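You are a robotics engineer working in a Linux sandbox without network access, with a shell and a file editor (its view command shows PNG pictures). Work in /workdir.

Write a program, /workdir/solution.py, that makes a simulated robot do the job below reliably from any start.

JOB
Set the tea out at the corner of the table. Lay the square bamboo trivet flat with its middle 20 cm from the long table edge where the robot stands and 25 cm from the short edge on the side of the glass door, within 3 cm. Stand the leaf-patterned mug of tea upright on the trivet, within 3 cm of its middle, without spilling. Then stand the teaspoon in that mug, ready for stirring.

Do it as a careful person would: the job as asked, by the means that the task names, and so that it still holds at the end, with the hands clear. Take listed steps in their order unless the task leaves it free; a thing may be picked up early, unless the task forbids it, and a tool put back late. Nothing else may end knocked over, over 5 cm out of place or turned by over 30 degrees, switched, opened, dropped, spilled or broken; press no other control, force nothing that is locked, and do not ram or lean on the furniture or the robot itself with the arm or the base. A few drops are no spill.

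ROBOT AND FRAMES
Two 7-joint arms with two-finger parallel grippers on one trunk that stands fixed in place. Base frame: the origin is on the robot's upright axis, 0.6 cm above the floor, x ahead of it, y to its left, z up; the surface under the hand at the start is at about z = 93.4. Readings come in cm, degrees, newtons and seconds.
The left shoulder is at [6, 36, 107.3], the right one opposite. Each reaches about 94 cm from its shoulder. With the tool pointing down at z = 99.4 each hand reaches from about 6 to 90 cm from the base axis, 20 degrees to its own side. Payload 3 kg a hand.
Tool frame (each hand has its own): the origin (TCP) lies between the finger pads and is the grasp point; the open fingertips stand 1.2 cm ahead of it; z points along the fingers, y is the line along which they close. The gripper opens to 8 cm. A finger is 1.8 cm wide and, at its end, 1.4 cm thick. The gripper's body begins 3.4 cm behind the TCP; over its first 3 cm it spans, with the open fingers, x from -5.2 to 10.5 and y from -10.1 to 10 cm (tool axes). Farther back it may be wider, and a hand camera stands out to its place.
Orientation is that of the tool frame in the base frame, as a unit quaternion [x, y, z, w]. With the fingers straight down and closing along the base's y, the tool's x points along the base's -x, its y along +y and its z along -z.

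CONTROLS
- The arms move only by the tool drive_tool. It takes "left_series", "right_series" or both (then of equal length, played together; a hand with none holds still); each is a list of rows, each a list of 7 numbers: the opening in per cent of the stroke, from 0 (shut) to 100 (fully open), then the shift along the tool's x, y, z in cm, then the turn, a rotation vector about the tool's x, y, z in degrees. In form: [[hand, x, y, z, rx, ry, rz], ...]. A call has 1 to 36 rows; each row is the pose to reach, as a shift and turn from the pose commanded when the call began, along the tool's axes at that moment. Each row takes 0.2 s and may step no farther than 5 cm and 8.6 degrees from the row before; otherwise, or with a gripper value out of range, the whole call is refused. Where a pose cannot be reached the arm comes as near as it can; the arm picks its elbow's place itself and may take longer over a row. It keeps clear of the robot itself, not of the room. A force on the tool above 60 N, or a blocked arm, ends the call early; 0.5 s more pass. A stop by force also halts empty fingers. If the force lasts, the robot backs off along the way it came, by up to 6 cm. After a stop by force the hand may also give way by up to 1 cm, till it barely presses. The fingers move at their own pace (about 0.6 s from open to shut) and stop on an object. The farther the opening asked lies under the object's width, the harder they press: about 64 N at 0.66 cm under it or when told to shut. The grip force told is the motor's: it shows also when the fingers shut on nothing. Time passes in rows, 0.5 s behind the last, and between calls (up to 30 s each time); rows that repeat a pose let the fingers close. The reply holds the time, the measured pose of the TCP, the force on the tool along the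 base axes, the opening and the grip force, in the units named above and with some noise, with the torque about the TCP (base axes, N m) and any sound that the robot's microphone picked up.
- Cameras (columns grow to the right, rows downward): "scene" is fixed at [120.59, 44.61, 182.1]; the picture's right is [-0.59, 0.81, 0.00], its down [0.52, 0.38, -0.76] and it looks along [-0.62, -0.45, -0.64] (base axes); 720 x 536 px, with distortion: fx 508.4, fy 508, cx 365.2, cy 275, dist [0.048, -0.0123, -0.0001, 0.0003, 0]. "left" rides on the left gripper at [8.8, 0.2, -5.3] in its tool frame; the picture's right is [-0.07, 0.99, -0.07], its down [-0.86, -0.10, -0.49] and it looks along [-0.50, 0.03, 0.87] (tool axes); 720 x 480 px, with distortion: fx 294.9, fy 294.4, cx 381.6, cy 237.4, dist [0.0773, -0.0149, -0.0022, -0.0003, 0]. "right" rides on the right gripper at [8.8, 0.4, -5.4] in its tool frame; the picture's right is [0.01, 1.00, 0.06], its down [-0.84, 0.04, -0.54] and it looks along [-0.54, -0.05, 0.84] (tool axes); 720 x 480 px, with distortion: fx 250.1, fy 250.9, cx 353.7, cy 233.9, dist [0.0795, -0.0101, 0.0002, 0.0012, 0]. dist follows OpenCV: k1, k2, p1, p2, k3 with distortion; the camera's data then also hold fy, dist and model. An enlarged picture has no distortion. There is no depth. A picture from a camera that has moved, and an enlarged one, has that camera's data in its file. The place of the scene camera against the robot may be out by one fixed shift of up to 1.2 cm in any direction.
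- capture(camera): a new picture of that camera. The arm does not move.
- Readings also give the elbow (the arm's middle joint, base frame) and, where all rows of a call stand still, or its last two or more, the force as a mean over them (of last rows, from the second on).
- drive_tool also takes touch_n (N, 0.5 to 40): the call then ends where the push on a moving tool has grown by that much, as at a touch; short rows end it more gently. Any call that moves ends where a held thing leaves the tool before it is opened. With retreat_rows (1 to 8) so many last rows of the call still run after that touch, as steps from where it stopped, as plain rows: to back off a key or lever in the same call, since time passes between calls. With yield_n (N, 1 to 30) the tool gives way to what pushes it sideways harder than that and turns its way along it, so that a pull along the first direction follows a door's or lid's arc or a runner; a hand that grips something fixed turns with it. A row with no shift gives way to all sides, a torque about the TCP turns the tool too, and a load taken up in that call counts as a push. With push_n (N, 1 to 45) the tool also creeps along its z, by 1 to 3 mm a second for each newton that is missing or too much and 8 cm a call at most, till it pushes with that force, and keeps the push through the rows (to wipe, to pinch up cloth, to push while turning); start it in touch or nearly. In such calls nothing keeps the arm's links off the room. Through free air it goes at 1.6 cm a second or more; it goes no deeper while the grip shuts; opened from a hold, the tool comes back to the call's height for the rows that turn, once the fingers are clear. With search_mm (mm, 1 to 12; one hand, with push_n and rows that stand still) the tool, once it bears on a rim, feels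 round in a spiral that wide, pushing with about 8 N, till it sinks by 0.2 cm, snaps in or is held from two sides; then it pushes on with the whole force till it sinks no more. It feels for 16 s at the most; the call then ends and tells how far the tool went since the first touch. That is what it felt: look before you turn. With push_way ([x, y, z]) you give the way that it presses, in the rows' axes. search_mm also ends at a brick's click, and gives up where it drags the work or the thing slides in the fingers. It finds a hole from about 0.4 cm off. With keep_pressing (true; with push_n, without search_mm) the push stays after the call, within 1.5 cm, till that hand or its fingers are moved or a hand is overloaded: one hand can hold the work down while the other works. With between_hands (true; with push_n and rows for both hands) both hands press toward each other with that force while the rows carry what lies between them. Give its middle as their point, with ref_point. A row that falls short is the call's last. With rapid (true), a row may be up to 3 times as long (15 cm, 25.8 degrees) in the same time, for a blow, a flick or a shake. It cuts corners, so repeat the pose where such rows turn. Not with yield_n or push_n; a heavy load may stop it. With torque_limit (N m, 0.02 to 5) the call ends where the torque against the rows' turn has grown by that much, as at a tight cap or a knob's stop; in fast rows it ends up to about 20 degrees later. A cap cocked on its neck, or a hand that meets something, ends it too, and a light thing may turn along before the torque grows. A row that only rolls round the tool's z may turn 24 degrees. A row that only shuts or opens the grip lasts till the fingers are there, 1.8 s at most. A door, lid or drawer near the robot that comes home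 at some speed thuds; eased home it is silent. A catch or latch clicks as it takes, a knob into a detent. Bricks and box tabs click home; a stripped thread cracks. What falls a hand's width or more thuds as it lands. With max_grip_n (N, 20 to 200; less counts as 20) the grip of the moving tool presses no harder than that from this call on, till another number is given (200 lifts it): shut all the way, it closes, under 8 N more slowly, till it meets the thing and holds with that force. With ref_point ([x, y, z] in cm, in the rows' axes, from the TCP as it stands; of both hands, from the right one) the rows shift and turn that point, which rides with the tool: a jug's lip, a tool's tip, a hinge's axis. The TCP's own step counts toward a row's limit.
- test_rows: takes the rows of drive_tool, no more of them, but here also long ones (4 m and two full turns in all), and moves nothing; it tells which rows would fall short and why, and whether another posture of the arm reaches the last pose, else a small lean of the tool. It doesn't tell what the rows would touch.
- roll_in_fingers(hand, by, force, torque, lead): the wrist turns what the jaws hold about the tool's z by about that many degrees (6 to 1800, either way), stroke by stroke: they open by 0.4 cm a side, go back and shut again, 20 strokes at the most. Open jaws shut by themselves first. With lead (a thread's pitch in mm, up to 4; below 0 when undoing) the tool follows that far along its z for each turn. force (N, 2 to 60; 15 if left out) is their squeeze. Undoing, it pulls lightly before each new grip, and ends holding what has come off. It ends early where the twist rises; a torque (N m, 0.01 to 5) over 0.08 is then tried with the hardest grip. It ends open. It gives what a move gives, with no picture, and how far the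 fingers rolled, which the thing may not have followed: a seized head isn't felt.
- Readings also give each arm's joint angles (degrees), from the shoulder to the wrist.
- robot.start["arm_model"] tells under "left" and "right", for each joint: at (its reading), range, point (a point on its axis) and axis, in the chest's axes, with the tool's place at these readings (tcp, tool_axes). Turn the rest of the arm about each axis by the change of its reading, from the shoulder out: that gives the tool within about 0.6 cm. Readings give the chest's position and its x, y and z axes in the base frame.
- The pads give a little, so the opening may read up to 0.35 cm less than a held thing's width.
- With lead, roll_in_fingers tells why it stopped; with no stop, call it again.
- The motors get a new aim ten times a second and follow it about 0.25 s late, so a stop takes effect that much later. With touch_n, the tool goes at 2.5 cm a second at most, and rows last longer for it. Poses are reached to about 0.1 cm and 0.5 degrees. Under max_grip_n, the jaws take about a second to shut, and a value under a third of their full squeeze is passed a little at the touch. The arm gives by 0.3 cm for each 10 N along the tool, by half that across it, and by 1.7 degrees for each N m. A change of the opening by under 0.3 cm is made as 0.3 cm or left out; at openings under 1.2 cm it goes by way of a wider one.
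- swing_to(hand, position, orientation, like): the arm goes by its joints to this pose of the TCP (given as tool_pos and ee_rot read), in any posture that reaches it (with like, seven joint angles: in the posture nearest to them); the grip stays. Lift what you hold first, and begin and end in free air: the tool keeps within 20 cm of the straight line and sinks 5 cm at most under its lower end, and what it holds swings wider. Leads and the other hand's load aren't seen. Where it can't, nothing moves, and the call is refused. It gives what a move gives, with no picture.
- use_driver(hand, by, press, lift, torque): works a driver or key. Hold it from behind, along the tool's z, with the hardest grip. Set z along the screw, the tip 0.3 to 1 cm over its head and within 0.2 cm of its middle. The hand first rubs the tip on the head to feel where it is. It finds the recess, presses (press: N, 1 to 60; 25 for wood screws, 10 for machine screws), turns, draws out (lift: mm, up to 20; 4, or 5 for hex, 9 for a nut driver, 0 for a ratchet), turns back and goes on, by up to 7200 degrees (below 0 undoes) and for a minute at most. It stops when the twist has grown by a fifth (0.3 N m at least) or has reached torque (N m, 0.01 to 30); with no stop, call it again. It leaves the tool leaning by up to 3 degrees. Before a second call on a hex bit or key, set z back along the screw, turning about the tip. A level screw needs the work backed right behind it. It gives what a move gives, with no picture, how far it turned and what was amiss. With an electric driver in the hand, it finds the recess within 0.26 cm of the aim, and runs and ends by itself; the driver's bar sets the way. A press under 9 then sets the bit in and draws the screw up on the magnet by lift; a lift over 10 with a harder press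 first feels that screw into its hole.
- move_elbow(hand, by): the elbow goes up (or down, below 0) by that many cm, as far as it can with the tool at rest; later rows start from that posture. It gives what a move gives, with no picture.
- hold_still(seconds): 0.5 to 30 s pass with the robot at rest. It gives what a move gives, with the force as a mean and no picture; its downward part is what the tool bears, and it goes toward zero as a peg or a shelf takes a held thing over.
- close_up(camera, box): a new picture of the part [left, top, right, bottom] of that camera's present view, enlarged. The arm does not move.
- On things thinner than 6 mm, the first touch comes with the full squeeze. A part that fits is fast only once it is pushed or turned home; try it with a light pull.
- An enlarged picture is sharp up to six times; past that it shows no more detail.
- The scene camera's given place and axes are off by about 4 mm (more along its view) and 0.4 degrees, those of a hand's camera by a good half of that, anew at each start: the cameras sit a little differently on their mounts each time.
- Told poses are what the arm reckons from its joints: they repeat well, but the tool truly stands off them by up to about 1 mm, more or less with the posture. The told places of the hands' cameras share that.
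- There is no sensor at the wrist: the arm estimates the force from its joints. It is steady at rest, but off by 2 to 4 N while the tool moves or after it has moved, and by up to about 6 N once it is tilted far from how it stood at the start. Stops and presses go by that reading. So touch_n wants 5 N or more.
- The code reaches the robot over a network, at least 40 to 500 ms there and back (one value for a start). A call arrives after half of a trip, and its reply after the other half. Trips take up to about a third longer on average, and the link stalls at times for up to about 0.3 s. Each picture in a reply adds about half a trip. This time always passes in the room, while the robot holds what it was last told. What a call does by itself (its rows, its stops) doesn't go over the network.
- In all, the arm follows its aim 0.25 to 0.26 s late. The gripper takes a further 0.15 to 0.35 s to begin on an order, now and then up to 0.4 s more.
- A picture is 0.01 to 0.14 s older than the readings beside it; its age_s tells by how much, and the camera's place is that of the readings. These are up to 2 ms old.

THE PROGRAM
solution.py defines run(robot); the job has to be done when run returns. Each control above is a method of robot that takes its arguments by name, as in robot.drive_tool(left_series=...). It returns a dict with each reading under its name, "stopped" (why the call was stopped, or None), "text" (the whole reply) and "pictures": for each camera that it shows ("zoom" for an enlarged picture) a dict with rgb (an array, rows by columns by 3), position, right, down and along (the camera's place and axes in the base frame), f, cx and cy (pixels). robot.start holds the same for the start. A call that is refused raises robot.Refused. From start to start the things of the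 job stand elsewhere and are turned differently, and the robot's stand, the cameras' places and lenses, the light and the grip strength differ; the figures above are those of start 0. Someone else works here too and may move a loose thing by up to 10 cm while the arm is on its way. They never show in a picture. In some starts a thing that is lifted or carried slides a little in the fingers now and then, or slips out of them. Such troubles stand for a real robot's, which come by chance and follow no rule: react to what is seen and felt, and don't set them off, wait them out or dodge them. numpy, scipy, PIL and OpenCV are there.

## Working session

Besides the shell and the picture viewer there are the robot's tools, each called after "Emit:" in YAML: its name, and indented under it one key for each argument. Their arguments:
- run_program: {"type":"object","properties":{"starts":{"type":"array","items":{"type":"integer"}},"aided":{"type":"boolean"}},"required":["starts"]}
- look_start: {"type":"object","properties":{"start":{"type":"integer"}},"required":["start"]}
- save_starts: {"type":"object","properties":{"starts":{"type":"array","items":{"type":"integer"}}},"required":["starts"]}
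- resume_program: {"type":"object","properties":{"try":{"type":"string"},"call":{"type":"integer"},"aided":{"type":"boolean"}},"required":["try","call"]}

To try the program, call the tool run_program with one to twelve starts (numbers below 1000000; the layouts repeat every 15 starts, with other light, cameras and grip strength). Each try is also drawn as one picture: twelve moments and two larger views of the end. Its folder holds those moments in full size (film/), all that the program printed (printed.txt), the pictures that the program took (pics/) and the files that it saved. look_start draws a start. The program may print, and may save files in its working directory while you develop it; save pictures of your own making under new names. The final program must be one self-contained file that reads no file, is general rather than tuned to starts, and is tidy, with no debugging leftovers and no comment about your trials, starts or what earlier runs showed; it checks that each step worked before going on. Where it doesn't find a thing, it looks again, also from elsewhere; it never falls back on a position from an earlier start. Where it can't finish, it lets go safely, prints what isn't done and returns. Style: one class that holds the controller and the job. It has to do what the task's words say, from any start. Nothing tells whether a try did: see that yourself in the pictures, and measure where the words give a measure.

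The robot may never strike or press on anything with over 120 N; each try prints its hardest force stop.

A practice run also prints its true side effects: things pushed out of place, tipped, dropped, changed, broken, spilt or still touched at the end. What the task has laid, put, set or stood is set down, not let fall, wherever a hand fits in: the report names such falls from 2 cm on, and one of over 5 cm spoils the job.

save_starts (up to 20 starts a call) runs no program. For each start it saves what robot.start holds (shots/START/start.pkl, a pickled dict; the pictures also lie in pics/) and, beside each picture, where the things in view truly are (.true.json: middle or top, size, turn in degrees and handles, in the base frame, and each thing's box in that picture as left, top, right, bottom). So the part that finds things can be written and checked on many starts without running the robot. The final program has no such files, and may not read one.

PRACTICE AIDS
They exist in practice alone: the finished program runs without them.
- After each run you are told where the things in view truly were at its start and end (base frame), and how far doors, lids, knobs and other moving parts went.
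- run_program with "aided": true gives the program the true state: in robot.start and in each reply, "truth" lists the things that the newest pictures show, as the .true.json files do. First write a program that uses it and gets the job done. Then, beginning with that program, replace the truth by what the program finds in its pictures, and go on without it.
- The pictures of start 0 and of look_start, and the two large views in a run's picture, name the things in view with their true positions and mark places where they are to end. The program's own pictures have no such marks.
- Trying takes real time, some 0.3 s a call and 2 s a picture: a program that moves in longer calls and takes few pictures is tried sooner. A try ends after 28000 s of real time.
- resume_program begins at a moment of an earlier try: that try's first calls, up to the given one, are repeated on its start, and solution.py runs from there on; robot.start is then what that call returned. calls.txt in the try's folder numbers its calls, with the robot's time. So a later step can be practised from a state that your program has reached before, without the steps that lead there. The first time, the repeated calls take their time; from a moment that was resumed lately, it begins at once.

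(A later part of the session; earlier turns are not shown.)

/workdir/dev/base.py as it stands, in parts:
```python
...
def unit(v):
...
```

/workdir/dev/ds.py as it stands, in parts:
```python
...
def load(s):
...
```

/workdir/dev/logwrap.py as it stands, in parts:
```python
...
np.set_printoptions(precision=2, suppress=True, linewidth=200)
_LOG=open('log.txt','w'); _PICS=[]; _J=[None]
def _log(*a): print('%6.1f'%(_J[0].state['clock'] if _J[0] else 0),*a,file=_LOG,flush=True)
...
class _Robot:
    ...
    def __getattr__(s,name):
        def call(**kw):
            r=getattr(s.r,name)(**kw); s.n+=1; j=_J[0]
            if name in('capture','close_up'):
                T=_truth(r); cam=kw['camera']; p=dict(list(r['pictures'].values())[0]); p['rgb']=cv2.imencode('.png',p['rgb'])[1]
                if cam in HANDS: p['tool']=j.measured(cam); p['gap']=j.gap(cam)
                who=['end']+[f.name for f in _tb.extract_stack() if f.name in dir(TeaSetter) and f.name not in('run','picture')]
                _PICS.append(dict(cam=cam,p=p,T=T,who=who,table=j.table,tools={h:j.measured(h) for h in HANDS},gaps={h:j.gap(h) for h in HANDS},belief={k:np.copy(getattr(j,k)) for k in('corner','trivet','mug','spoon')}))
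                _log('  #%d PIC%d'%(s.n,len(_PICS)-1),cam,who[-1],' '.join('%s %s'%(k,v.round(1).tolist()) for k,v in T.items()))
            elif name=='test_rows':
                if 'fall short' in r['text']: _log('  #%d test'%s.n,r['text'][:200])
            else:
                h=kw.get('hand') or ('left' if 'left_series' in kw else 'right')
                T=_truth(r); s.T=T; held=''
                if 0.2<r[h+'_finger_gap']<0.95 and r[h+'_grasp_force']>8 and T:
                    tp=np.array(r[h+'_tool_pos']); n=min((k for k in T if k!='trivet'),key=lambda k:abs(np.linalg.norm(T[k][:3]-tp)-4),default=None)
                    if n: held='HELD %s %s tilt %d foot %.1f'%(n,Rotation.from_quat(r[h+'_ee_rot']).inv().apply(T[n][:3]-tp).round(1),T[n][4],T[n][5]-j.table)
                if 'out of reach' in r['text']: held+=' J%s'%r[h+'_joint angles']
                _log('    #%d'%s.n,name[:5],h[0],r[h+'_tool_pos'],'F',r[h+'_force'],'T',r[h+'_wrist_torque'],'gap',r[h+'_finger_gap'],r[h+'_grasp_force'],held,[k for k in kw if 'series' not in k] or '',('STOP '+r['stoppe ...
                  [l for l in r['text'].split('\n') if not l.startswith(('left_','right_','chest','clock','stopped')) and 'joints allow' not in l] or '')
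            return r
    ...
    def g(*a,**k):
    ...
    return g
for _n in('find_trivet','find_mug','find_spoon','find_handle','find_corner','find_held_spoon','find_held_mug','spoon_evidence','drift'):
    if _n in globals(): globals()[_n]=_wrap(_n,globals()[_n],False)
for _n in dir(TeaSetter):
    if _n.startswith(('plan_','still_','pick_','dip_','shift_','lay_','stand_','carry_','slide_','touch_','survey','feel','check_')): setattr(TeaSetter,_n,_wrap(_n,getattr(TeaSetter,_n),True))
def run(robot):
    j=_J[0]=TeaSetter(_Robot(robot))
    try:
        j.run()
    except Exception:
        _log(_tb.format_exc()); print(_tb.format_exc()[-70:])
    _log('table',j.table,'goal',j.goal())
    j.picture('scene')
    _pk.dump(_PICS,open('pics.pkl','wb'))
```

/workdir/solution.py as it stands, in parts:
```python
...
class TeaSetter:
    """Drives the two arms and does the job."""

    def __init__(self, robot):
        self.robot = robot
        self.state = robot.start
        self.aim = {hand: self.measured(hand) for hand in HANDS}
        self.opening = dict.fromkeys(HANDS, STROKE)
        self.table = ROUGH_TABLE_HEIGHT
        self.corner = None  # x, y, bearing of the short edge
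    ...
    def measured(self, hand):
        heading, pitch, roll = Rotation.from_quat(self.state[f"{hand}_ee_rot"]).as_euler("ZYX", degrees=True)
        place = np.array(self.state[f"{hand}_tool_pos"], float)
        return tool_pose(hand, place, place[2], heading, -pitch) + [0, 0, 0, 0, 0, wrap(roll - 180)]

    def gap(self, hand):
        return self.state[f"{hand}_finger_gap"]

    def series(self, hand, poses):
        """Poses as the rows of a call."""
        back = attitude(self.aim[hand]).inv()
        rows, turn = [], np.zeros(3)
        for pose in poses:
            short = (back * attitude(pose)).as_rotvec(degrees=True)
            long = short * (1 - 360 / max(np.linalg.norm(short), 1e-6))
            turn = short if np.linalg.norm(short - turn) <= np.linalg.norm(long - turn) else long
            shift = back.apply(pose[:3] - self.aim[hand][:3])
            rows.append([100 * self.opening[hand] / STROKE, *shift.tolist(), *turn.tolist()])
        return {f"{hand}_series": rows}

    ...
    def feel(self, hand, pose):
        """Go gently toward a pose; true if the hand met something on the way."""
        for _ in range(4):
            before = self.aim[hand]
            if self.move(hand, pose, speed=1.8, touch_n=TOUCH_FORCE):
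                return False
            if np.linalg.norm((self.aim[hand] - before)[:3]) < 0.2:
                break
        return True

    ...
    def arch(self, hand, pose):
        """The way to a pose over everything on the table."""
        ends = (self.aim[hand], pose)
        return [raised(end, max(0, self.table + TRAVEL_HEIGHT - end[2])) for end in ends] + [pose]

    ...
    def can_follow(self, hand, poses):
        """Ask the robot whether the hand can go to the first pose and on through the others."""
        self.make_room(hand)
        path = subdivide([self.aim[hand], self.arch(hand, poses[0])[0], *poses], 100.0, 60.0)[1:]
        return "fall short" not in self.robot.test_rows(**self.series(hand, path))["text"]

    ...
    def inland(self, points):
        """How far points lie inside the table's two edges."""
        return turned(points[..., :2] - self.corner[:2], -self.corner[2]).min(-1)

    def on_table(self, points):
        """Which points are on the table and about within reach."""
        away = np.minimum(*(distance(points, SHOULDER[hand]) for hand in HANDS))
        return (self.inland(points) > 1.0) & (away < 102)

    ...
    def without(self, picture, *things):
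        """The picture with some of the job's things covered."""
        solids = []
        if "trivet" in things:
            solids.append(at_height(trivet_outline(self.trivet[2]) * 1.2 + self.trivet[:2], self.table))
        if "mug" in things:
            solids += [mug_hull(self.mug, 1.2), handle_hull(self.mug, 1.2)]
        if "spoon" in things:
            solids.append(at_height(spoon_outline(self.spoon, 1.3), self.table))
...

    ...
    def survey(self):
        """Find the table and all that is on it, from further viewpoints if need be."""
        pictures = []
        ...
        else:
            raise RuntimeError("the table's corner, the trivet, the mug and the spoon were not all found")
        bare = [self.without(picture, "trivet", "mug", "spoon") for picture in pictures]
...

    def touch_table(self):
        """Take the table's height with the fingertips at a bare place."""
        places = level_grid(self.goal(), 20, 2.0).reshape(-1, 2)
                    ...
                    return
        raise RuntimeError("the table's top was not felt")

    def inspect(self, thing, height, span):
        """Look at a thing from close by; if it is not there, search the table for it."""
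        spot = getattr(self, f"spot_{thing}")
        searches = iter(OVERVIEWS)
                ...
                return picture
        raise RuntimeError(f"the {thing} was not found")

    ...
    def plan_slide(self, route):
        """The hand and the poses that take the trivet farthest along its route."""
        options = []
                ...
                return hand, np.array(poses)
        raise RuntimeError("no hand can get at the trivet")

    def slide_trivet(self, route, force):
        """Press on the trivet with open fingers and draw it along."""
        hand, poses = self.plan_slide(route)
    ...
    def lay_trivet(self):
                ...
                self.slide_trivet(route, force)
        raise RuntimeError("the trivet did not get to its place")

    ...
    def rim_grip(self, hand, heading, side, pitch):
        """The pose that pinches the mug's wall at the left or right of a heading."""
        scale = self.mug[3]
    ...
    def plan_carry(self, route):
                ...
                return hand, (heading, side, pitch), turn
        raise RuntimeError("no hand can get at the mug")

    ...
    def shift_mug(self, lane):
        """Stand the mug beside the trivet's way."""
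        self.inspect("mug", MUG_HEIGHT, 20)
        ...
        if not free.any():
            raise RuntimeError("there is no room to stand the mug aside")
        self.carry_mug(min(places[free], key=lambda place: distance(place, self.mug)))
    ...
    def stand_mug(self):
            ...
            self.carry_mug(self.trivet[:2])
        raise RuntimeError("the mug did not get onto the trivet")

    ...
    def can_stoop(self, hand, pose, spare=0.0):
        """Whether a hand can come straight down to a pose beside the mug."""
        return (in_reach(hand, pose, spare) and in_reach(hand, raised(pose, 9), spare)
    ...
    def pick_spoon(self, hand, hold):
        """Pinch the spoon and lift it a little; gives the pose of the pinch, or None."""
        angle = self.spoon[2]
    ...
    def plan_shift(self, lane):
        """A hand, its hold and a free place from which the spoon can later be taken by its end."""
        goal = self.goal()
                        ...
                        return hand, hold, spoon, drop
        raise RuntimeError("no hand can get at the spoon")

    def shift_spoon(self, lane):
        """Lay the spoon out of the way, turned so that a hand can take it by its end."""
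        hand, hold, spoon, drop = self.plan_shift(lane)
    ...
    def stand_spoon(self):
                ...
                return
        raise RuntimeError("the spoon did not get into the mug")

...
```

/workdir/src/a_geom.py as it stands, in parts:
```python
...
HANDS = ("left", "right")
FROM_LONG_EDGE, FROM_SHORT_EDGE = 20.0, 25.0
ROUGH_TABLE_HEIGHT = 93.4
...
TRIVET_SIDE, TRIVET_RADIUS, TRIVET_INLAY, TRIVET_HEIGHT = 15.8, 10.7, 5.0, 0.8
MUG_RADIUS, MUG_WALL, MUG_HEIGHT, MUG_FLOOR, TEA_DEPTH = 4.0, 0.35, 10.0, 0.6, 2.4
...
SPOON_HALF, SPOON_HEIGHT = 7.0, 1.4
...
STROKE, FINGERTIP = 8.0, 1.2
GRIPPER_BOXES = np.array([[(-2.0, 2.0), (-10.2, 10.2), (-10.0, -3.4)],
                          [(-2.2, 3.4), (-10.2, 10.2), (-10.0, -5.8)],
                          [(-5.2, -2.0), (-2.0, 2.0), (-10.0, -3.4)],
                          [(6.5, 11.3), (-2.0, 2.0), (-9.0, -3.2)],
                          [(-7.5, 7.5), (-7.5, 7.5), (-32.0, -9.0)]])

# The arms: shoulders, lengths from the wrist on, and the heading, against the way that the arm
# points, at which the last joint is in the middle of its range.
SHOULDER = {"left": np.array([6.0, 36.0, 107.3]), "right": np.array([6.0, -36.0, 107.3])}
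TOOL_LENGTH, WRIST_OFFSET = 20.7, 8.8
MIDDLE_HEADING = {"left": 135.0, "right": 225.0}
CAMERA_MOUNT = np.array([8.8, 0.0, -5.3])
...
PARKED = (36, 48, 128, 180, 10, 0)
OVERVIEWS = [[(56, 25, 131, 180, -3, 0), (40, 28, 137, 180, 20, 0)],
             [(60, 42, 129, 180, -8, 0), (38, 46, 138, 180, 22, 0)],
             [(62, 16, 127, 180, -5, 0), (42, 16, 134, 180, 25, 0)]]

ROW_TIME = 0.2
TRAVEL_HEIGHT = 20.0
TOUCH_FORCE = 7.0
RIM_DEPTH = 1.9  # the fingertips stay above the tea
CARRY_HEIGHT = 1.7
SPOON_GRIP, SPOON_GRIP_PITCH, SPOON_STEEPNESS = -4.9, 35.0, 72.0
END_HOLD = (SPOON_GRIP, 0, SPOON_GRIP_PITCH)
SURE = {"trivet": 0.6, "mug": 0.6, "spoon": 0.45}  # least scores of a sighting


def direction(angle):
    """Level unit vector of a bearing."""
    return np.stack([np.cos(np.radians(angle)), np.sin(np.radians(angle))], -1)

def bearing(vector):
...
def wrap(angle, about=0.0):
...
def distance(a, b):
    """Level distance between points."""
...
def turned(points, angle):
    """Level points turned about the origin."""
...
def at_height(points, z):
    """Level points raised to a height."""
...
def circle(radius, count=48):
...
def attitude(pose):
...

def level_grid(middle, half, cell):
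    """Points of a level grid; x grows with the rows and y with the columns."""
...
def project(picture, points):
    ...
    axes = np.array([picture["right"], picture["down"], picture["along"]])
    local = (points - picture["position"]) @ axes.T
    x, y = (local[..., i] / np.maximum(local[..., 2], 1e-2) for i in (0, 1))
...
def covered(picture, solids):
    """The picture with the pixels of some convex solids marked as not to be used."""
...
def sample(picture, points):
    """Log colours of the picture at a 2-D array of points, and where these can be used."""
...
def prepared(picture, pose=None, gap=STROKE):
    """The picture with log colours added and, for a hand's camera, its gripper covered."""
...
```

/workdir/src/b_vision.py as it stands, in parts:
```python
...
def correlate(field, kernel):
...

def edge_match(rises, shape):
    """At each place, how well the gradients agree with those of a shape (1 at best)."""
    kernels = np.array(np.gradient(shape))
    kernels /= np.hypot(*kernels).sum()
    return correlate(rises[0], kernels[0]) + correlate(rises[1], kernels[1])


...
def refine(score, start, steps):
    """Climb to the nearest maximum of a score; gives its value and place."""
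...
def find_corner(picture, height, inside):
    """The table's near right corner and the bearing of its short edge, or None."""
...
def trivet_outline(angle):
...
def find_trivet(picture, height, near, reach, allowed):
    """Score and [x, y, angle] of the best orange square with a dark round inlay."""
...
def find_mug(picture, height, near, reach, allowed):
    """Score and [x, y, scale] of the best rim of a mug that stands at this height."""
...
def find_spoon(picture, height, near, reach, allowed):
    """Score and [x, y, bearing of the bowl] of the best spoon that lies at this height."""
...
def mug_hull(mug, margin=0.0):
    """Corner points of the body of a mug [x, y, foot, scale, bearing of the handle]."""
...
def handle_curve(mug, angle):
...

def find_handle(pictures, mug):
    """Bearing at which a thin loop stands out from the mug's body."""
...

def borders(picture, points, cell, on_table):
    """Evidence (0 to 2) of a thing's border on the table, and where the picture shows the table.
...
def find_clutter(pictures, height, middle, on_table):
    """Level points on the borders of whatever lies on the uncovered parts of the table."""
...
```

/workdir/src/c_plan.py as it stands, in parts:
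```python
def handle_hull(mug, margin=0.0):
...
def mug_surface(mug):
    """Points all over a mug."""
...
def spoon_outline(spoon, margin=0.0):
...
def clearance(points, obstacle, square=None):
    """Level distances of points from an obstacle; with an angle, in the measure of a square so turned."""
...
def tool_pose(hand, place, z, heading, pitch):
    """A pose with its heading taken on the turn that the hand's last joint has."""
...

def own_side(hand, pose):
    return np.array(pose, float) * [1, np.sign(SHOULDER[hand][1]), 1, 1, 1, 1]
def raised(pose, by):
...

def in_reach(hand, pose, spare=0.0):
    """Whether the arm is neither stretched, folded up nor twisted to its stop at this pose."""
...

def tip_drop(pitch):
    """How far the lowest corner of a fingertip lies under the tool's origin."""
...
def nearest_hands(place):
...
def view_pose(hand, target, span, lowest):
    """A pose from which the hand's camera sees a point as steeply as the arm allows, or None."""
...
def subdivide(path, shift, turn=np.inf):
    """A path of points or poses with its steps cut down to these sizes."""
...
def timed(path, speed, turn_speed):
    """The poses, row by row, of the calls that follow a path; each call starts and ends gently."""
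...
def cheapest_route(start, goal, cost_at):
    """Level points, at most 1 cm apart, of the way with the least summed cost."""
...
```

View /workdir/pics/a.png

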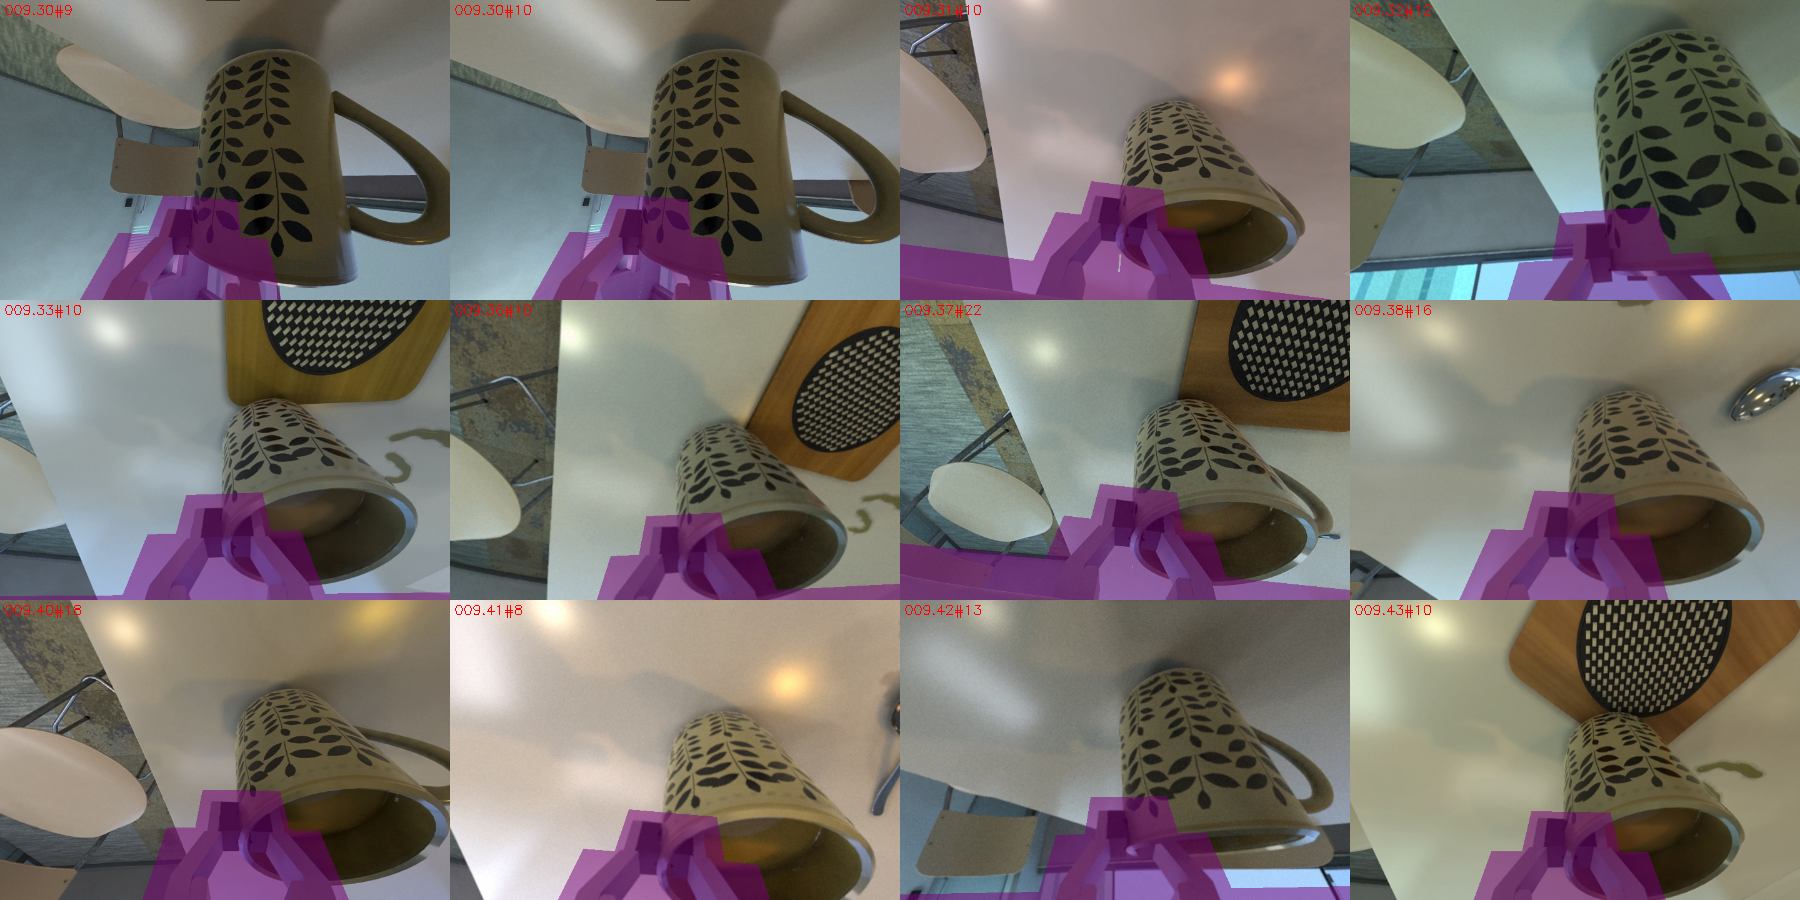

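```bash
cd /workdir && python3 - <<'EOF'
s=open('src/a_geom.py').read()
s=s.replace("""TOOL_LENGTH, WRIST_OFFSET = 20.7, 8.8
""","""UPPER_ARM, FOREARM, ARM_RADIUS, WRIST_OFFSET, TOOL_LENGTH = 32.7, 39.3, 7.0, 8.8, 20.7
""")
s=s.replace("# The arms: shoulders, lengths from the wrist on, and the heading, against the way that the arm\n# points, at which","# The arms: shoulders, sizes of the links, and the heading, against the way that the arm\n# points, at which")
a=s.index("ROW_TIME = 0.2"); b=s.index("def direction")
s=s[:a]+'''ROW_TIME = 0.2
TRAVEL_HEIGHT = 20.0
TOUCH_FORCE = 7.0
RIM_DEPTH = 1.9  # the fingertips stay above the tea
CARRY_HEIGHT = 0.5  # a mug that slips must not fall far enough to splash
SPOON_GRIP, SPOON_GRIP_PITCH, SPOON_STEEPNESS = -4.9, 35.0, 73.0
END_HOLD = (SPOON_GRIP, 0, SPOON_GRIP_PITCH)
WORK_MIDDLE, WORK_RADIUS = (55, 0), 65
SURE = {"trivet": 0.6, "mug": 0.6, "spoon": 0.45}  # least scores of a sighting
CLOSE_VIEW = {"trivet": (TRIVET_HEIGHT, 32), "mug": (MUG_HEIGHT, 22), "spoon": (0, 27)}  # height, distance


'''+s[b:]
s=s.replace('''def level_grid(''','''def unit(vectors):
    return vectors / np.maximum(np.linalg.norm(vectors, axis=-1, keepdims=True), 1e-9)


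def level_grid(''')
open('src/a_geom.py','w').write(s)

s=open('src/b_vision.py').read()
s=s.replace('''def edge_match(rises, shape):
    """At each place, how well the gradients agree with those of a shape (1 at best)."""
    kernels = np.array(np.gradient(shape))
    kernels /= np.hypot(*kernels).sum()
    return correlate(rises[0], kernels[0]) + correlate(rises[1], kernels[1])
''','''def edge_match(rises, usable, shape):
    """At each place, how well the gradients agree with those of a shape's visible part (1 at best)."""
    kernels = np.array(np.gradient(shape))
    kernels /= np.hypot(*kernels).sum()
    visible = correlate(usable.astype(np.float32), np.hypot(*kernels))
    return (correlate(rises[0], kernels[0]) + correlate(rises[1], kernels[1])) / (0.25 + 0.75 * visible).clip(0.55)
''').replace("edge_match(rises, shape)","edge_match(rises, usable, shape)")
a=s.index("def find_handle"); b=s.index("def borders")
s=s[:a]+'''def ridges(picture, curves):
    """At each point of some curves, how clearly a thin bar shows there (0 to 1), and whether it is in view."""
    across = 0.8 * unit(np.cross(np.gradient(curves, axis=1), curves - picture["position"]))
    (left, on, right), seen = zip(*(sample(picture, curves + side * across) for side in (-1, 0, 1)))
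    ridge = np.sqrt(np.maximum(((on - left) * (on - right)).sum(-1), 0))
    return ridge / (ridge + 0.15), np.all(seen, 0)


def find_handle(pictures, mug):
    """Bearing at which a thin loop stands out from the mug's body."""
    angles = np.arange(-180, 180, 2)
    curves = np.array([handle_curve(mug, angle) for angle in angles])
    evidence = np.zeros(len(angles))
    for picture in pictures:
        ridge, seen = ridges(covered(picture, [mug_hull(mug, 0.3)]), curves)
        evidence += (seen * (ridge - 0.3)).sum(1)
    return angles[ndimage.gaussian_filter1d(evidence, 1.5, mode="wrap").argmax()]


def find_standing_spoon(picture, mug):
    """Score (0 to 1) of the clearest bar that rises out of the tea and leans over the mug's rim."""
    rises = np.linspace(-1.8, 1.8, 19)
    curves = [at_height(mug[:2] + (MUG_RADIUS * mug[3] - 0.5) * direction(angle)
                        + lean * rises[:, None] * direction(angle + slant), mug[2] + MUG_HEIGHT * mug[3] + rises)
              for angle, slant, lean in product(range(0, 360, 3), (-30, -15, 0, 15, 30), (0.3, 0.45, 0.6, 0.75))]
    ridge, seen = ridges(picture, np.array(curves))
    return np.percentile(ridge * seen, 20, axis=1).max()


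def find_sag(before, now, mug, pinch):
    """How far a held mug has sunk at the pinch and at its lowest point, or None if it is not recognised.

    Both pictures are by the camera of the hand that holds it; in the first the mug still stands.
    """
    now = {**before, "log": now["log"]}
    facing = bearing(before["position"][:2] - mug[:2]) + np.arange(-40, 41, 2)
    arc = mug[:2] + MUG_RADIUS * mug[3] * direction(facing)
    wall = np.array([at_height(arc, mug[2] + z * mug[3]) for z in np.arange(0.6, MUG_HEIGHT - 0.4, 0.14)])
    inward = bearing(mug[:2] - pinch[:2])

    def moved(points, v):
        tilt = Rotation.from_rotvec([*turned(v[1:], inward), 0], degrees=True)
        return (points - pinch) @ tilt.as_matrix().T + pinch - [0, 0, v[0]]

    def pattern(picture, points):
        grey = sample(picture, points)[0].mean(-1)
        return unit((cv2.GaussianBlur(grey, (0, 0), 1.2) - cv2.GaussianBlur(grey, (0, 0), 6.0)).ravel())

    def score(v):
        return pattern(now, moved(wall, v)) @ leaves

    leaves = pattern(before, wall)
    guesses = sorted(product(np.arange(0, 1.9, 0.2), range(0, 15, 2), (-4, 0, 4)), key=score)[-3:]
    likeness, motion = max((refine(score, guess, [0.1, 1.0, 1.0]) for guess in guesses), key=lambda item: item[0])
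    return (motion[0], mug[2] - moved(mug_hull(mug), motion)[:, 2].min()) if likeness > 0.5 else None


'''+s[b:]
open('src/b_vision.py','w').write(s)

s=open('src/c_plan.py').read()
a=s.index("def in_reach"); b=s.index("def tip_drop")
s=s[:a]+'''def wrist_place(hand, pose):
    fingers = attitude(pose).apply([0, 0, 1])
    flange = pose[:3] - TOOL_LENGTH * fingers
    return flange + WRIST_OFFSET * unit(np.cross(fingers, np.cross(SHOULDER[hand] - flange, fingers)))


def in_reach(hand, pose, spare=0.0):
    """Whether the arm is neither stretched, folded up nor twisted to its stop at this pose."""
    arm = wrist_place(hand, pose) - SHOULDER[hand]
    twist = abs(pose[3] - MIDDLE_HEADING[hand] - bearing(arm))
    return 23 + spare < np.linalg.norm(arm) < 70 - spare and twist < 150 - 4 * spare and arm[0] > 6 + spare


def arm_gap(hand, pose, points):
    """Distance of the gripper's body and of the forearm, with the elbow half raised, from some points."""
    local = attitude(pose).inv().apply(points - pose[:3])[:, None]
    outside = np.maximum(GRIPPER_BOXES[..., 0] - local, local - GRIPPER_BOXES[..., 1])
    wrist = wrist_place(hand, pose)
    span = np.linalg.norm(SHOULDER[hand] - wrist)
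    along = np.clip((span ** 2 + FOREARM ** 2 - UPPER_ARM ** 2) / (2 * span * FOREARM), -1, 1)
    forearm = unit(along * unit(SHOULDER[hand] - wrist) + [0, 0, np.sqrt(1 - along ** 2) / 2])
    nearest = wrist + np.clip((points - wrist) @ forearm, 0, FOREARM)[:, None] * forearm
    return min(np.linalg.norm(np.maximum(outside, 0), axis=-1).min(),
               np.linalg.norm(points - nearest, axis=-1).min() - ARM_RADIUS)


'''+s[b:]
s=s.replace('''def own_side(''','''def other(hand):
    return HANDS[1 - HANDS.index(hand)]


def own_side(''')
open('src/c_plan.py','w').write(s)
EOF
cat > src/d_job.py <<'EOF'
class TeaSetter:
    """Drives the two arms and does the job."""

    def __init__(self, robot):
        self.robot = robot
        self.state = robot.start
        self.aim = {hand: self.measured(hand) for hand in HANDS}
        self.opening = dict.fromkeys(HANDS, STROKE)
        self.table = ROUGH_TABLE_HEIGHT
        self.corner = None  # x, y, bearing of the short edge
        self.trivet = None  # x, y, angle
        self.mug = None  # x, y, height of the foot, scale, bearing of the handle
        self.spoon = None  # x, y, bearing of the bowl
        self.clutter = np.empty((0, 2))

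    # Moving

    def measured(self, hand):
        heading, pitch, roll = Rotation.from_quat(self.state[f"{hand}_ee_rot"]).as_euler("ZYX", degrees=True)
        place = np.array(self.state[f"{hand}_tool_pos"], float)
        return tool_pose(hand, place, place[2], heading, -pitch) + [0, 0, 0, 0, 0, wrap(roll - 180)]

    def gap(self, hand):
        return self.state[f"{hand}_finger_gap"]

    def holds(self, hand):
        return self.opening[hand] == 0 and self.gap(hand) > 0.2

    def series(self, hand, poses):
        """Poses as the rows of a call."""
        back = attitude(self.aim[hand]).inv()
        rows, turn = [], np.zeros(3)
        for pose in poses:
            short = (back * attitude(pose)).as_rotvec(degrees=True)
            long = short - 360 * unit(short)
            turn = short if np.linalg.norm(short - turn) <= np.linalg.norm(long - turn) else long
            shift = back.apply(pose[:3] - self.aim[hand][:3])
            rows.append([100 * self.opening[hand] / STROKE, *shift.tolist(), *turn.tolist()])
        return {f"{hand}_series": rows}

    def drive(self, hand, poses, **options):
        """One call; true unless it was stopped or fell short."""
        self.state = self.robot.drive_tool(**self.series(hand, poses), **options)
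        error = self.measured(hand) - poses[-1]
        error[3] = wrap(error[3])
        miss = max(np.abs(error[:3]).max(), np.abs(error[3:]).max() / 3.5)
        self.aim[hand] = poses[-1] + error * (1.0 if self.state["stopped"] or miss > 0.35 else 0.4)
        return not self.state["stopped"] and miss < 1.5

    def move(self, hand, *poses, speed=22.0, turn_speed=36.0, **options):
        """Go through poses in straight lines; true if the hand got to the last."""
        for call in timed(np.array([self.aim[hand], *poses]), speed, turn_speed):
            lead_in = subdivide([self.aim[hand], call[0]], 4.0, 7.0)[1:-1]
            if not self.drive(hand, np.r_[lead_in, call], **options):
                return False
        return True

    def set_fingers(self, hand, opening):
        self.opening[hand] = opening
        self.drive(hand, [self.aim[hand]] * 3)

    def let_go(self, hand):
        self.set_fingers(hand, 2.6)
        self.move(hand, raised(self.aim[hand], 6), speed=8.0)

    def feel(self, hand, pose):
        """Go gently toward a pose; true if the hand met something on the way."""
        for _ in range(4):
            before = self.aim[hand]
            if self.move(hand, pose, speed=1.8, touch_n=TOUCH_FORCE):
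                return False
            if np.linalg.norm((self.aim[hand] - before)[:3]) < 0.2:
                break
        return True

    def aloft(self, pose):
        return raised(pose, max(0, self.table + TRAVEL_HEIGHT - pose[2]))

    def arch(self, hand, pose):
        """The way to a pose over everything on the table."""
        top = self.aloft(self.aim[hand])
        arm = wrist_place(hand, top) - SHOULDER[hand]
        top[:2] -= unit(arm[:2]) * max(np.linalg.norm(arm) - 69, 0)
        return [top, self.aloft(pose), pose]

    def fly(self, hand, pose):
        """Go to a pose over everything on the table; true if the hand got there."""
        return any(self.move(hand, *self.arch(hand, pose)) for _ in range(2))

    def park(self, hand):
        pose = own_side(hand, PARKED)
        if np.abs(self.aim[hand] - pose).max() < 2 or self.fly(hand, pose):
            return
        if self.aim[hand][2] < self.table + TRAVEL_HEIGHT - 2:
            raise RuntimeError(f"the {hand} hand cannot get clear of the table")
        self.state = self.robot.swing_to(hand=hand, position=pose[:3].tolist(),
                                         orientation=attitude(pose).as_quat().tolist(),
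                                         like=list(self.robot.start[f"{hand}_joint angles"]))
        self.aim[hand] = self.measured(hand)

    def travel(self, hand, pose, opening):
        """Bring an empty hand to a pose, with the other one out of the way; true if it got there."""
        self.park(other(hand))
        self.opening[hand] = opening
        if self.fly(hand, pose):
            return True
        self.park(hand)
        return self.fly(hand, pose)

    def spares_mug(self, hand, poses, margin=1.5):
        surface = mug_surface(self.mug)
        return all(arm_gap(hand, pose, surface) > margin for pose in poses)

    def can_stoop(self, hand, pose, spare=0.0):
        """Whether a hand can come straight down to a pose beside the mug."""
        top = self.aloft(pose)
        return (in_reach(hand, pose, spare) and in_reach(hand, top, spare / 2)
                and self.spares_mug(hand, np.linspace(pose, top, 5)[:3], 1.5 + spare / 2))

    def can_follow(self, hand, poses):
        """Ask the robot whether the hand can go to the first pose and on through the others."""
        self.park(other(hand))
        poses = np.asarray(poses)[np.unique(np.linspace(0, len(poses) - 1, 14).round().astype(int))]
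        path = subdivide([self.aim[hand], *self.arch(hand, poses[0]), *poses[1:]], 100.0, 75.0)[1:]
        try:
            return "fall short" not in self.robot.test_rows(**self.series(hand, path))["text"]
        except self.robot.Refused:
            return False

    # Looking

    def picture(self, camera):
        picture = self.robot.capture(camera=camera)["pictures"][camera]
        if camera not in HANDS:
            return prepared(picture)
        return prepared(picture, self.measured(camera), self.gap(camera))

    def inland(self, points):
        """How far points lie inside the table's two edges."""
        return turned(points[..., :2] - self.corner[:2], -self.corner[2]).min(-1)

    def on_table(self, points):
        """Which points are on the table and about within reach."""
        away = np.minimum(*(distance(points, SHOULDER[hand]) for hand in HANDS))
        return (self.inland(points) > 0.5) & (away < 102)

    def off_trivet(self, points):
        """How far points lie outside the trivet."""
        local = turned(np.asarray(points)[..., :2] - self.trivet[:2], -self.trivet[2])
        return np.linalg.norm(np.maximum(np.abs(local) - TRIVET_SIDE / 2, 0), axis=-1)

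    def goal(self):
        return self.corner[:2] + turned([FROM_LONG_EDGE, FROM_SHORT_EDGE], self.corner[2])

    def without(self, picture, *things, margin=1.2):
        """The picture with some of the job's things covered."""
        solids = []
        if "trivet" in things:
            outline = trivet_outline(self.trivet[2]) * (1 + margin / 6)
            solids.append(at_height(outline + self.trivet[:2], self.table))
        if "mug" in things and self.mug is not None:
            solids += [mug_hull(self.mug, margin), handle_hull(self.mug, margin)]
        if "spoon" in things:
            solids.append(at_height(spoon_outline(self.spoon, margin), self.table))
        return covered(picture, solids)

    def spot_corner(self, pictures):
        """Each spot method notes its best sighting and tells whether there was one."""
        found = [(find_corner(picture, self.table, (50, 0)), picture) for picture in pictures]
        found = [(distance(corner, picture["position"]), corner) for corner, picture in found
                 if corner is not None]
        if found:
            self.corner = min(found, key=lambda item: item[0])[1]
        return bool(found)

    def spot_trivet(self, pictures, near=WORK_MIDDLE, reach=WORK_RADIUS):
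        found = [find_trivet(self.without(picture, "mug", margin=0.3), self.table, near, reach, self.on_table)
                 for picture in pictures]
        score, trivet = max(found, key=lambda item: item[0])
        if score > SURE["trivet"]:
            self.trivet = trivet
        return score > SURE["trivet"]

    def spot_mug(self, pictures, near=WORK_MIDDLE, reach=WORK_RADIUS):
        foot = self.table + TRIVET_HEIGHT * (reach < WORK_RADIUS and self.off_trivet(near) < MUG_RADIUS / 2)
        found = [find_mug(picture, foot, near, reach, self.on_table) for picture in pictures]
        score, (x, y, scale) = max(found, key=lambda item: item[0])
        if score > SURE["mug"]:
            self.mug = np.array([x, y, foot, scale, 0.0])
            self.mug[4] = find_handle(pictures, self.mug)
        return score > SURE["mug"]

    def spot_spoon(self, pictures, near=WORK_MIDDLE, reach=WORK_RADIUS):
        found = [find_spoon(self.without(picture, "trivet", "mug"), self.table, near, reach, self.on_table)
                 for picture in pictures]
        score, spoon = max(found, key=lambda item: item[0])
        if score > SURE["spoon"]:
            self.spoon = spoon
        return score > SURE["spoon"]

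    def overview(self, poses):
        """Pictures by both hands' cameras from each of some high poses."""
        pictures = []
        for hand in sorted(HANDS, key=lambda hand: own_side(hand, self.aim[hand])[1]):
            self.opening[hand] = STROKE
            for pose in poses:
                self.fly(hand, own_side(hand, pose))
                pictures.append(self.picture(hand))
        return pictures

    def survey(self):
        """Find the table and all that is on it, from further viewpoints if need be."""
        pictures = []
        for poses in OVERVIEWS:
            pictures += self.overview(poses)
            if all(spot(pictures) for spot in (self.spot_corner, self.spot_trivet, self.spot_mug, self.spot_spoon)):
                break
        else:
            raise RuntimeError("the table's corner, the trivet, the mug and the spoon were not all found")
        bare = [self.without(picture, "trivet", "mug", "spoon") for picture in pictures]
        self.clutter = find_clutter(bare, self.table, WORK_MIDDLE, self.on_table)
        self.touch_table()
        self.spot_corner(pictures)

    def touch_table(self):
        """Take the table's height with the fingertips at a bare place."""
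        places = level_grid(self.goal(), 20, 2.0).reshape(-1, 2)
        room = np.min([self.inland(places), clearance(places, self.clutter) + 6, distance(places, self.mug) - 14,
                       distance(places, self.trivet) - 8, distance(places, self.spoon) - 4], axis=0)
        for place in places[np.argsort(-room)[:40]]:
            hand = nearest_hands(place)[0]
            pose = tool_pose(hand, place, self.table + FINGERTIP, 180, 0)
            if (self.can_stoop(hand, pose, 2.0) and self.travel(hand, raised(pose, 4), 1.0)
                    and self.feel(hand, raised(pose, -4))):
                self.table = self.aim[hand][2] - FINGERTIP
                return
        raise RuntimeError("the table's top was not felt")

    def close_views(self, thing):
        """Pictures of a thing's place from close by, first by the nearer hand and then by the other."""
        height, span = CLOSE_VIEW[thing]
        target = at_height(getattr(self, thing), self.table + height)
        for hand in nearest_hands(target):
            pose = view_pose(hand, target, span, self.table + TRAVEL_HEIGHT)
            if pose is not None and self.travel(hand, pose, STROKE):
                yield self.picture(hand)

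    def inspect(self, thing):
        """Look at a thing from close by; if it is not there, search the table for it."""
        spot = getattr(self, f"spot_{thing}")
        searches = iter(OVERVIEWS)
        for _ in range(6):
            expected = getattr(self, thing)
            if any(spot([picture], expected, 14) for picture in self.close_views(thing)):
                if distance(getattr(self, thing), expected) < 4:
                    return
            elif not any(spot(self.overview(poses) + [self.picture("scene")]) for poses in searches):
                break
        raise RuntimeError(f"the {thing} was not found")

    def still_there(self, thing, hand):
        """A look from where the hand is; true if the thing has kept its place."""
        before = getattr(self, thing)
        seen = getattr(self, f"spot_{thing}")([self.picture(hand)], before, 12)
        return seen and distance(getattr(self, thing), before) < 1.5

    # The trivet

    def trivet_route(self):
        """The trivet's way round the mug and other things, and round the spoon if that is not much longer."""
        def cost_at(points):
            def lacking(obstacle, margin):
                return np.maximum(TRIVET_SIDE / 2 + margin - clearance(points, obstacle, self.trivet[2]), 0)

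            return (1 + np.maximum(10 - self.inland(points), 0) ** 3 + 2 * lacking(self.clutter, 1.5) ** 2
                    + 5 * lacking(mug_surface(self.mug), 5.0) ** 2
                    + np.minimum(lacking(spoon_outline(self.spoon), 3.5), 1))

        return cheapest_route(self.trivet[:2], self.goal(), cost_at)

    def sweeps(self, route, obstacle):
        """Whether the trivet would close in on an obstacle and touch it, or nearly."""
        gaps = clearance(route, obstacle, self.trivet[2]) - TRIVET_SIDE / 2
        return gaps.min() < min(1.5, max(gaps[0] - 0.2, 0))

    def plan_slide(self, route):
        """The hand and the poses that take the trivet farthest along its route."""
        options = []
        for hand in HANDS:
            for pitch, swing in [(0, 0), (0, 45), (0, -45), (0, 90), (0, -90), (25, 0), (-15, 0)]:
                heading = bearing(SHOULDER[hand][:2] - route[0]) + swing
                first = tool_pose(hand, route[0], self.table + TRIVET_HEIGHT + tip_drop(pitch), heading, pitch)
                poses = list(takewhile(lambda pose: self.can_stoop(hand, pose, 1.0),
                                       (np.r_[place, first[2:]] for place in route)))
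                if len(poses) >= min(len(route), 5):
                    options.append((len(poses) * (0.1 if pitch else 1), hand, poses))
        for _, hand, poses in sorted(options, key=lambda option: -option[0]):
            if self.can_follow(hand, poses):
                return hand, np.array(poses)
        raise RuntimeError("no hand can get at the trivet")

    def slide_trivet(self, route, force):
        """Press on the trivet with open fingers and draw it along."""
        hand, poses = self.plan_slide(route)
        if not (self.travel(hand, raised(poses[0], 14), STROKE) and self.still_there("trivet", hand)):
            return
        self.move(hand, raised(poses[0], 2))
        if (self.feel(hand, raised(poses[0], -0.6)) and abs(self.aim[hand][2] - poses[0, 2]) < 0.5
                and self.still_there("trivet", hand)):
            poses[:, 2] = self.aim[hand][2]
            down = attitude(poses[0]).inv().apply([0, 0, -1]).tolist()
            self.drive(hand, [self.aim[hand]] * 3, push_n=force, push_way=down)
            self.move(hand, *poses, speed=8.0, push_n=force, push_way=down)
            self.trivet[:2] += self.aim[hand][:2] - poses[0, :2]
        self.move(hand, raised(self.aim[hand], 4), speed=8.0)

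    def lay_trivet(self):
        for attempt in range(14):
            self.inspect("trivet")
            if distance(self.trivet, self.goal()) < 1.0:
                return
            route = self.trivet_route()
            if self.sweeps(route, mug_surface(self.mug)):
                self.shift_mug(route)
            elif self.sweeps(route, spoon_outline(self.spoon)):
                self.shift_spoon(route)
            else:
                self.slide_trivet(route, force=min(12 + 2 * attempt, 25))
        raise RuntimeError("the trivet did not get to its place")

    # The mug

    def rim_grip(self, hand, heading, side, pitch):
        """The pose that pinches the mug's wall at the left or right of a heading."""
        scale = self.mug[3]
        place = self.mug[:2] + (MUG_RADIUS - MUG_WALL / 2) * scale * direction(heading + 90 * side)
        z = self.mug[2] + MUG_HEIGHT * scale - RIM_DEPTH + tip_drop(pitch)
        return tool_pose(hand, place, z, heading, pitch)

    def mug_route(self, target):
        def cost_at(points):
            return (1 + 0.2 * np.maximum(12 - self.inland(points), 0) ** 2
                    + np.maximum(MUG_RADIUS + 4 - clearance(points, spoon_outline(self.spoon)), 0) ** 2
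                    + 0.2 * np.maximum(MUG_RADIUS + 2 - clearance(points, self.clutter), 0) ** 2)

        return cheapest_route(self.mug[:2], target, cost_at)

    def carrying(self, grip, route, turn):
        """Poses that would take the mug along a route at the table's level, while it turns evenly."""
        height = grip[2] - self.mug[2] + self.table
        angles = np.linspace(0, turn, len(route))
        return np.array([[*(place + turned(grip[:2] - self.mug[:2], angle)), height, grip[3] + angle, *grip[4:]]
                         for place, angle in zip(route, angles)])

    def plan_carry(self, route):
        """The plainest grip on the rim, and the turn on the way, with which a hand gets through, or None."""
        options = product(nearest_hands(route[len(route) // 2]), range(-90, 91, 15), (1, -1),
                          (0, -10, -20, -30, -40, 15), (0, 30, -30, 60, -60, 90, -90))
        for hand, swing, side, pitch, turn in sorted(options, key=lambda o: abs(o[1]) + 6 * abs(o[3]) + abs(o[4])):
            heading = bearing(SHOULDER[hand][:2] - self.mug[:2]) + swing
            if abs(wrap(heading + 90 * side - self.mug[4])) < 50:
                continue
            grip = self.rim_grip(hand, heading, side, pitch)
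            if not (in_reach(hand, self.aloft(grip)) and self.spares_mug(hand, [grip], 0.8)):
                continue
            poses = raised(self.carrying(grip, route, turn), 1)
            poses = [grip, *poses[::4], poses[-1], self.aloft(poses[-1])]
            if all(in_reach(hand, pose) for pose in poses) and self.can_follow(hand, poses):
                return hand, (heading, side, pitch), turn
        return None

    def bear_mug(self, hand, grip, route, turn):
        """Take the pinched mug along a route, leg by leg and just clear; stop if it slides in the fingers."""
        standing, poses = self.picture(hand), self.carrying(grip, route, turn)
        crossing = ndimage.binary_dilation(self.off_trivet(route) < MUG_RADIUS + 0.5)
        cuts = np.flatnonzero(np.diff(np.where(crossing, -1, np.arange(len(route)) // 18))) + 1
        sag = 0.2
        for leg in np.split(np.arange(len(route)), cuts):
            level = poses[0, 2] + CARRY_HEIGHT + TRIVET_HEIGHT * crossing[leg[0]]
            for _ in range(5):
                self.move(hand, raised(self.aim[hand], level + sag - self.aim[hand][2]), speed=3.0)
                sunk = find_sag(standing, self.picture(hand), self.mug, grip[:3])
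                if not self.holds(hand) or sunk is None or sunk[0] > 0.45 or sunk[1] > 2.0:
                    return
                sag = max(sag, sunk[1])
                if self.measured(hand)[2] > level + sag - 0.2:
                    break
            if not self.move(hand, *raised(poses[leg], level + sag - poses[0, 2]), speed=7.0, turn_speed=20.0):
                return

    def carry_mug(self, target):
        """Take the mug by its rim toward a place, as far as one grip allows, and set it down."""
        route = self.mug_route(target)
        stops = [stop for stop in range(len(route) - 1, 5, -8) if self.off_trivet(route[stop]) > MUG_RADIUS + 2]
        for stop in [len(route) - 1, *stops]:
            plan = self.plan_carry(route[:stop + 1])
            if plan is not None:
                break
        else:
            raise RuntimeError("no hand can get at the mug")
        hand, hold, turn = plan
        if not (self.travel(hand, self.aloft(self.rim_grip(hand, *hold)), 3.0) and self.still_there("mug", hand)):
            return
        grip = self.rim_grip(hand, *hold)
        self.move(hand, raised(grip, RIM_DEPTH + 2))
        if not self.feel(hand, grip):
            self.set_fingers(hand, 0.0)
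            if self.holds(hand) and self.gap(hand) < 0.85:
                self.bear_mug(hand, grip, self.mug_route(route[stop]), turn)
                now = self.aim[hand]
                self.mug[:2] = now[:2] + turned(self.mug[:2] - grip[:2], now[3] - grip[3])
                if self.holds(hand):
                    self.feel(hand, raised(now, grip[2] - now[2] - TRIVET_HEIGHT - 0.5))
        self.let_go(hand)

    def shift_mug(self, lane):
        """Stand the mug beside the trivet's way."""
        self.inspect("mug")
        places = level_grid(self.mug, 36, 2.0).reshape(-1, 2)
        away = np.minimum(*(distance(places, SHOULDER[hand]) for hand in HANDS))
        free = ((self.inland(places) > 8) & (away > 35) & (away < 72) & (clearance(places, self.clutter) > 7)
                & (clearance(places, lane) > TRIVET_RADIUS + 10) & (distance(places, self.spoon) > 14))
        if not free.any():
            raise RuntimeError("there is no room to stand the mug aside")
        self.carry_mug(min(places[free], key=lambda place: distance(place, self.mug)))
        self.inspect("mug")

    def stand_mug(self):
        """Get the mug onto the trivet; a trivet that has been pushed off its place is first put right."""
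        for _ in range(12):
            self.inspect("mug")
            if self.off_trivet(self.mug) < MUG_RADIUS + 1:
                self.inspect("trivet")
            if distance(self.trivet, self.goal()) > 2.0:
                self.lay_trivet()
            elif distance(self.mug, self.trivet) < 1.8:
                return
            elif distance(self.spoon, self.trivet) < 20:
                self.shift_spoon(self.trivet[None, :2])
            else:
                self.carry_mug(self.trivet[:2])
        raise RuntimeError("the mug did not get onto the trivet")

    # The spoon

    def spoon_grip(self, hand, spoon, along, twist, pitch):
        """The pose that pinches a lying spoon's handle by its edges, with the fingertips on the table."""
        place = spoon[:2] + along * direction(spoon[2])
        return tool_pose(hand, place, self.table - 0.1 + tip_drop(pitch), spoon[2] + twist, pitch)

    def pick_spoon(self, hand, hold):
        """Pinch the spoon and lift it a little; gives the pose of the pinch, or None."""
        angle = self.spoon[2]
        if not (self.travel(hand, raised(self.spoon_grip(hand, self.spoon, *hold), 9), 3.4)
                and self.still_there("spoon", hand) and abs(wrap(self.spoon[2] - angle)) < 12):
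            return None
        grip = self.spoon_grip(hand, self.spoon, *hold)
        self.move(hand, raised(grip, 2))
        self.feel(hand, grip)
        if self.aim[hand][2] < grip[2] + 0.5:
            self.set_fingers(hand, 0.0)
            grip = self.aim[hand]
            self.picture(hand)
            if self.holds(hand) and self.gap(hand) < 1.4 and self.move(hand, raised(grip, 1.5), speed=5.0):
                return grip
        self.let_go(hand)
        return None

    def plan_shift(self, lane):
        """A hand, its hold and a free place from which the spoon can later be taken by its end."""
        goal = self.goal()
        places = level_grid(goal, 50, 3.0).reshape(-1, 2)
        places = places[(self.inland(places) > 13) & (clearance(places, self.clutter) > SPOON_HALF + 2)
                        & (clearance(places, lane) > TRIVET_RADIUS + SPOON_HALF + 4)
                        & (clearance(places, np.linspace(self.mug[:2], goal)) > 13) & (distance(places, goal) > 24)]
        spoons = [np.array([*place, self.spoon[2] + turn]) for place in places for turn in range(-180, 180, 20)]
        spoons.sort(key=lambda spoon: distance(spoon, self.spoon) + abs(spoon[2] - self.spoon[2]) / 10)
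        handy = (spoon for spoon in spoons if any(
            self.can_stoop(hand, self.spoon_grip(hand, spoon, *END_HOLD), 6.0) for hand in HANDS))
        spoons = list(islice(handy, 300))
        holds = product((-2.0, 0.0, -4.5), (0, 180, 25, -25, 155, 205), (0, 15, -14, 25, 35))
        for hold in sorted(holds, key=lambda h: abs(h[0] + 2) * 5 + abs(wrap(2 * h[1])) + abs(h[2])):
            for hand in nearest_hands(self.spoon):
                grip = self.spoon_grip(hand, self.spoon, *hold)
                if not self.can_stoop(hand, grip):
                    continue
                straight = (hold[0], 180 * round(hold[1] / 180), hold[2])
                drops = ((spoon, self.spoon_grip(hand, spoon, *straight)) for spoon in spoons)
                for spoon, drop in islice((item for item in drops if self.can_stoop(hand, item[1], 2.0)), 3):
                    if self.can_follow(hand, [grip, drop]):
                        return hand, hold, spoon, drop
        raise RuntimeError("no hand can get at the spoon")

    def shift_spoon(self, lane):
        """Lay the spoon out of the way, turned so that a hand can take it by its end."""
        self.inspect("spoon")
        hand, hold, spoon, drop = self.plan_shift(lane)
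        grip = self.pick_spoon(hand, hold)
        if grip is not None:
            way = subdivide([raised(grip, 1.5), raised(drop, 1.5)], 2.0, 10.0)
            if not (self.spares_mug(hand, way, 2.0) and distance(way, self.mug).min() > 19):
                way = self.arch(hand, raised(drop, 1.5))
            self.move(hand, *way, speed=15.0)
            self.spoon = spoon + [*(self.aim[hand] - drop)[:2], 0]
            if self.holds(hand):
                self.feel(hand, raised(self.aim[hand], grip[2] - self.aim[hand][2]))
            self.let_go(hand)
        self.inspect("spoon")

    def dipping(self, grip, turn):
        """Poses that raise a spoon on its tip, lift it over the mug's rim and lower it to the mug's floor."""
        held = np.array([SPOON_HALF - SPOON_GRIP, 0.9 - tip_drop(SPOON_GRIP_PITCH)])
        tip, heading = grip[:2] + held[0] * direction(grip[3]), grip[3] + turn

        def pose(place, z, share=1.0):
            angle = grip[3] + share * turn
            ahead, up = turned(held, -share * SPOON_STEEPNESS)
            return np.array([*(place - ahead * direction(angle)), z - up, angle,
                             SPOON_GRIP_PITCH - share * SPOON_STEEPNESS, 0.0])

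        over = self.mug[2] + MUG_HEIGHT * self.mug[3] + 2.0
        return ([pose(tip, self.table + 2.4 + 1.5 * share, share) for share in np.linspace(0, 1, 7)]
                + [pose(tip, over + 1)]
                + [pose(self.mug[:2] + off * direction(heading), z)
                   for off, z in [(0.4, over), (0.8, self.mug[2] + 6), (1.5, self.mug[2] + MUG_FLOOR)]])

    def plan_dip(self):
        """A hand that can take the spoon by its end as it lies, and its turn on the way to the mug, or None."""
        for hand in nearest_hands(self.spoon):
            grip = self.spoon_grip(hand, self.spoon, *END_HOLD)
            if not (self.can_stoop(hand, grip) and self.can_follow(hand, [grip])):
                continue
            for turn in sorted(range(-180, 180, 15), key=abs):
                poses = self.dipping(grip, turn)
                if (all(in_reach(hand, pose) for pose in poses) and in_reach(hand, poses[-3], 3.0)
                        and self.spares_mug(hand, poses, 1.2) and self.can_follow(hand, [grip, *poses])):
                    return hand, turn
        return None

    def lined_up(self, hand):
        self.picture(hand)
        return True

    def dip_spoon(self, hand, turn):
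        """Take the spoon to the mug and stand it in; if it would miss, lay it back. True unless it still lies."""
        grip = self.pick_spoon(hand, END_HOLD)
        if grip is None:
            return False
        *way, inside, down = self.dipping(grip, turn)
        if self.move(hand, *way, speed=12.0, turn_speed=25.0) and self.lined_up(hand) and not self.feel(hand, inside):
            self.feel(hand, down)
        elif self.holds(hand):
            passed = np.linalg.norm((way - self.aim[hand]) * [1, 1, 1, 0.2, 0.2, 0], axis=1).argmin()
            self.move(hand, *way[passed::-1], speed=12.0, turn_speed=25.0)
            self.feel(hand, grip)
        self.spoon[:2] = self.aim[hand][:2]
        self.let_go(hand)
        return True

    def stand_spoon(self):
        for _ in range(12):
            self.inspect("spoon")
            plan = self.plan_dip()
            if plan is None:
                self.shift_spoon(self.trivet[None, :2])
            elif self.dip_spoon(*plan):
                self.inspect("mug")
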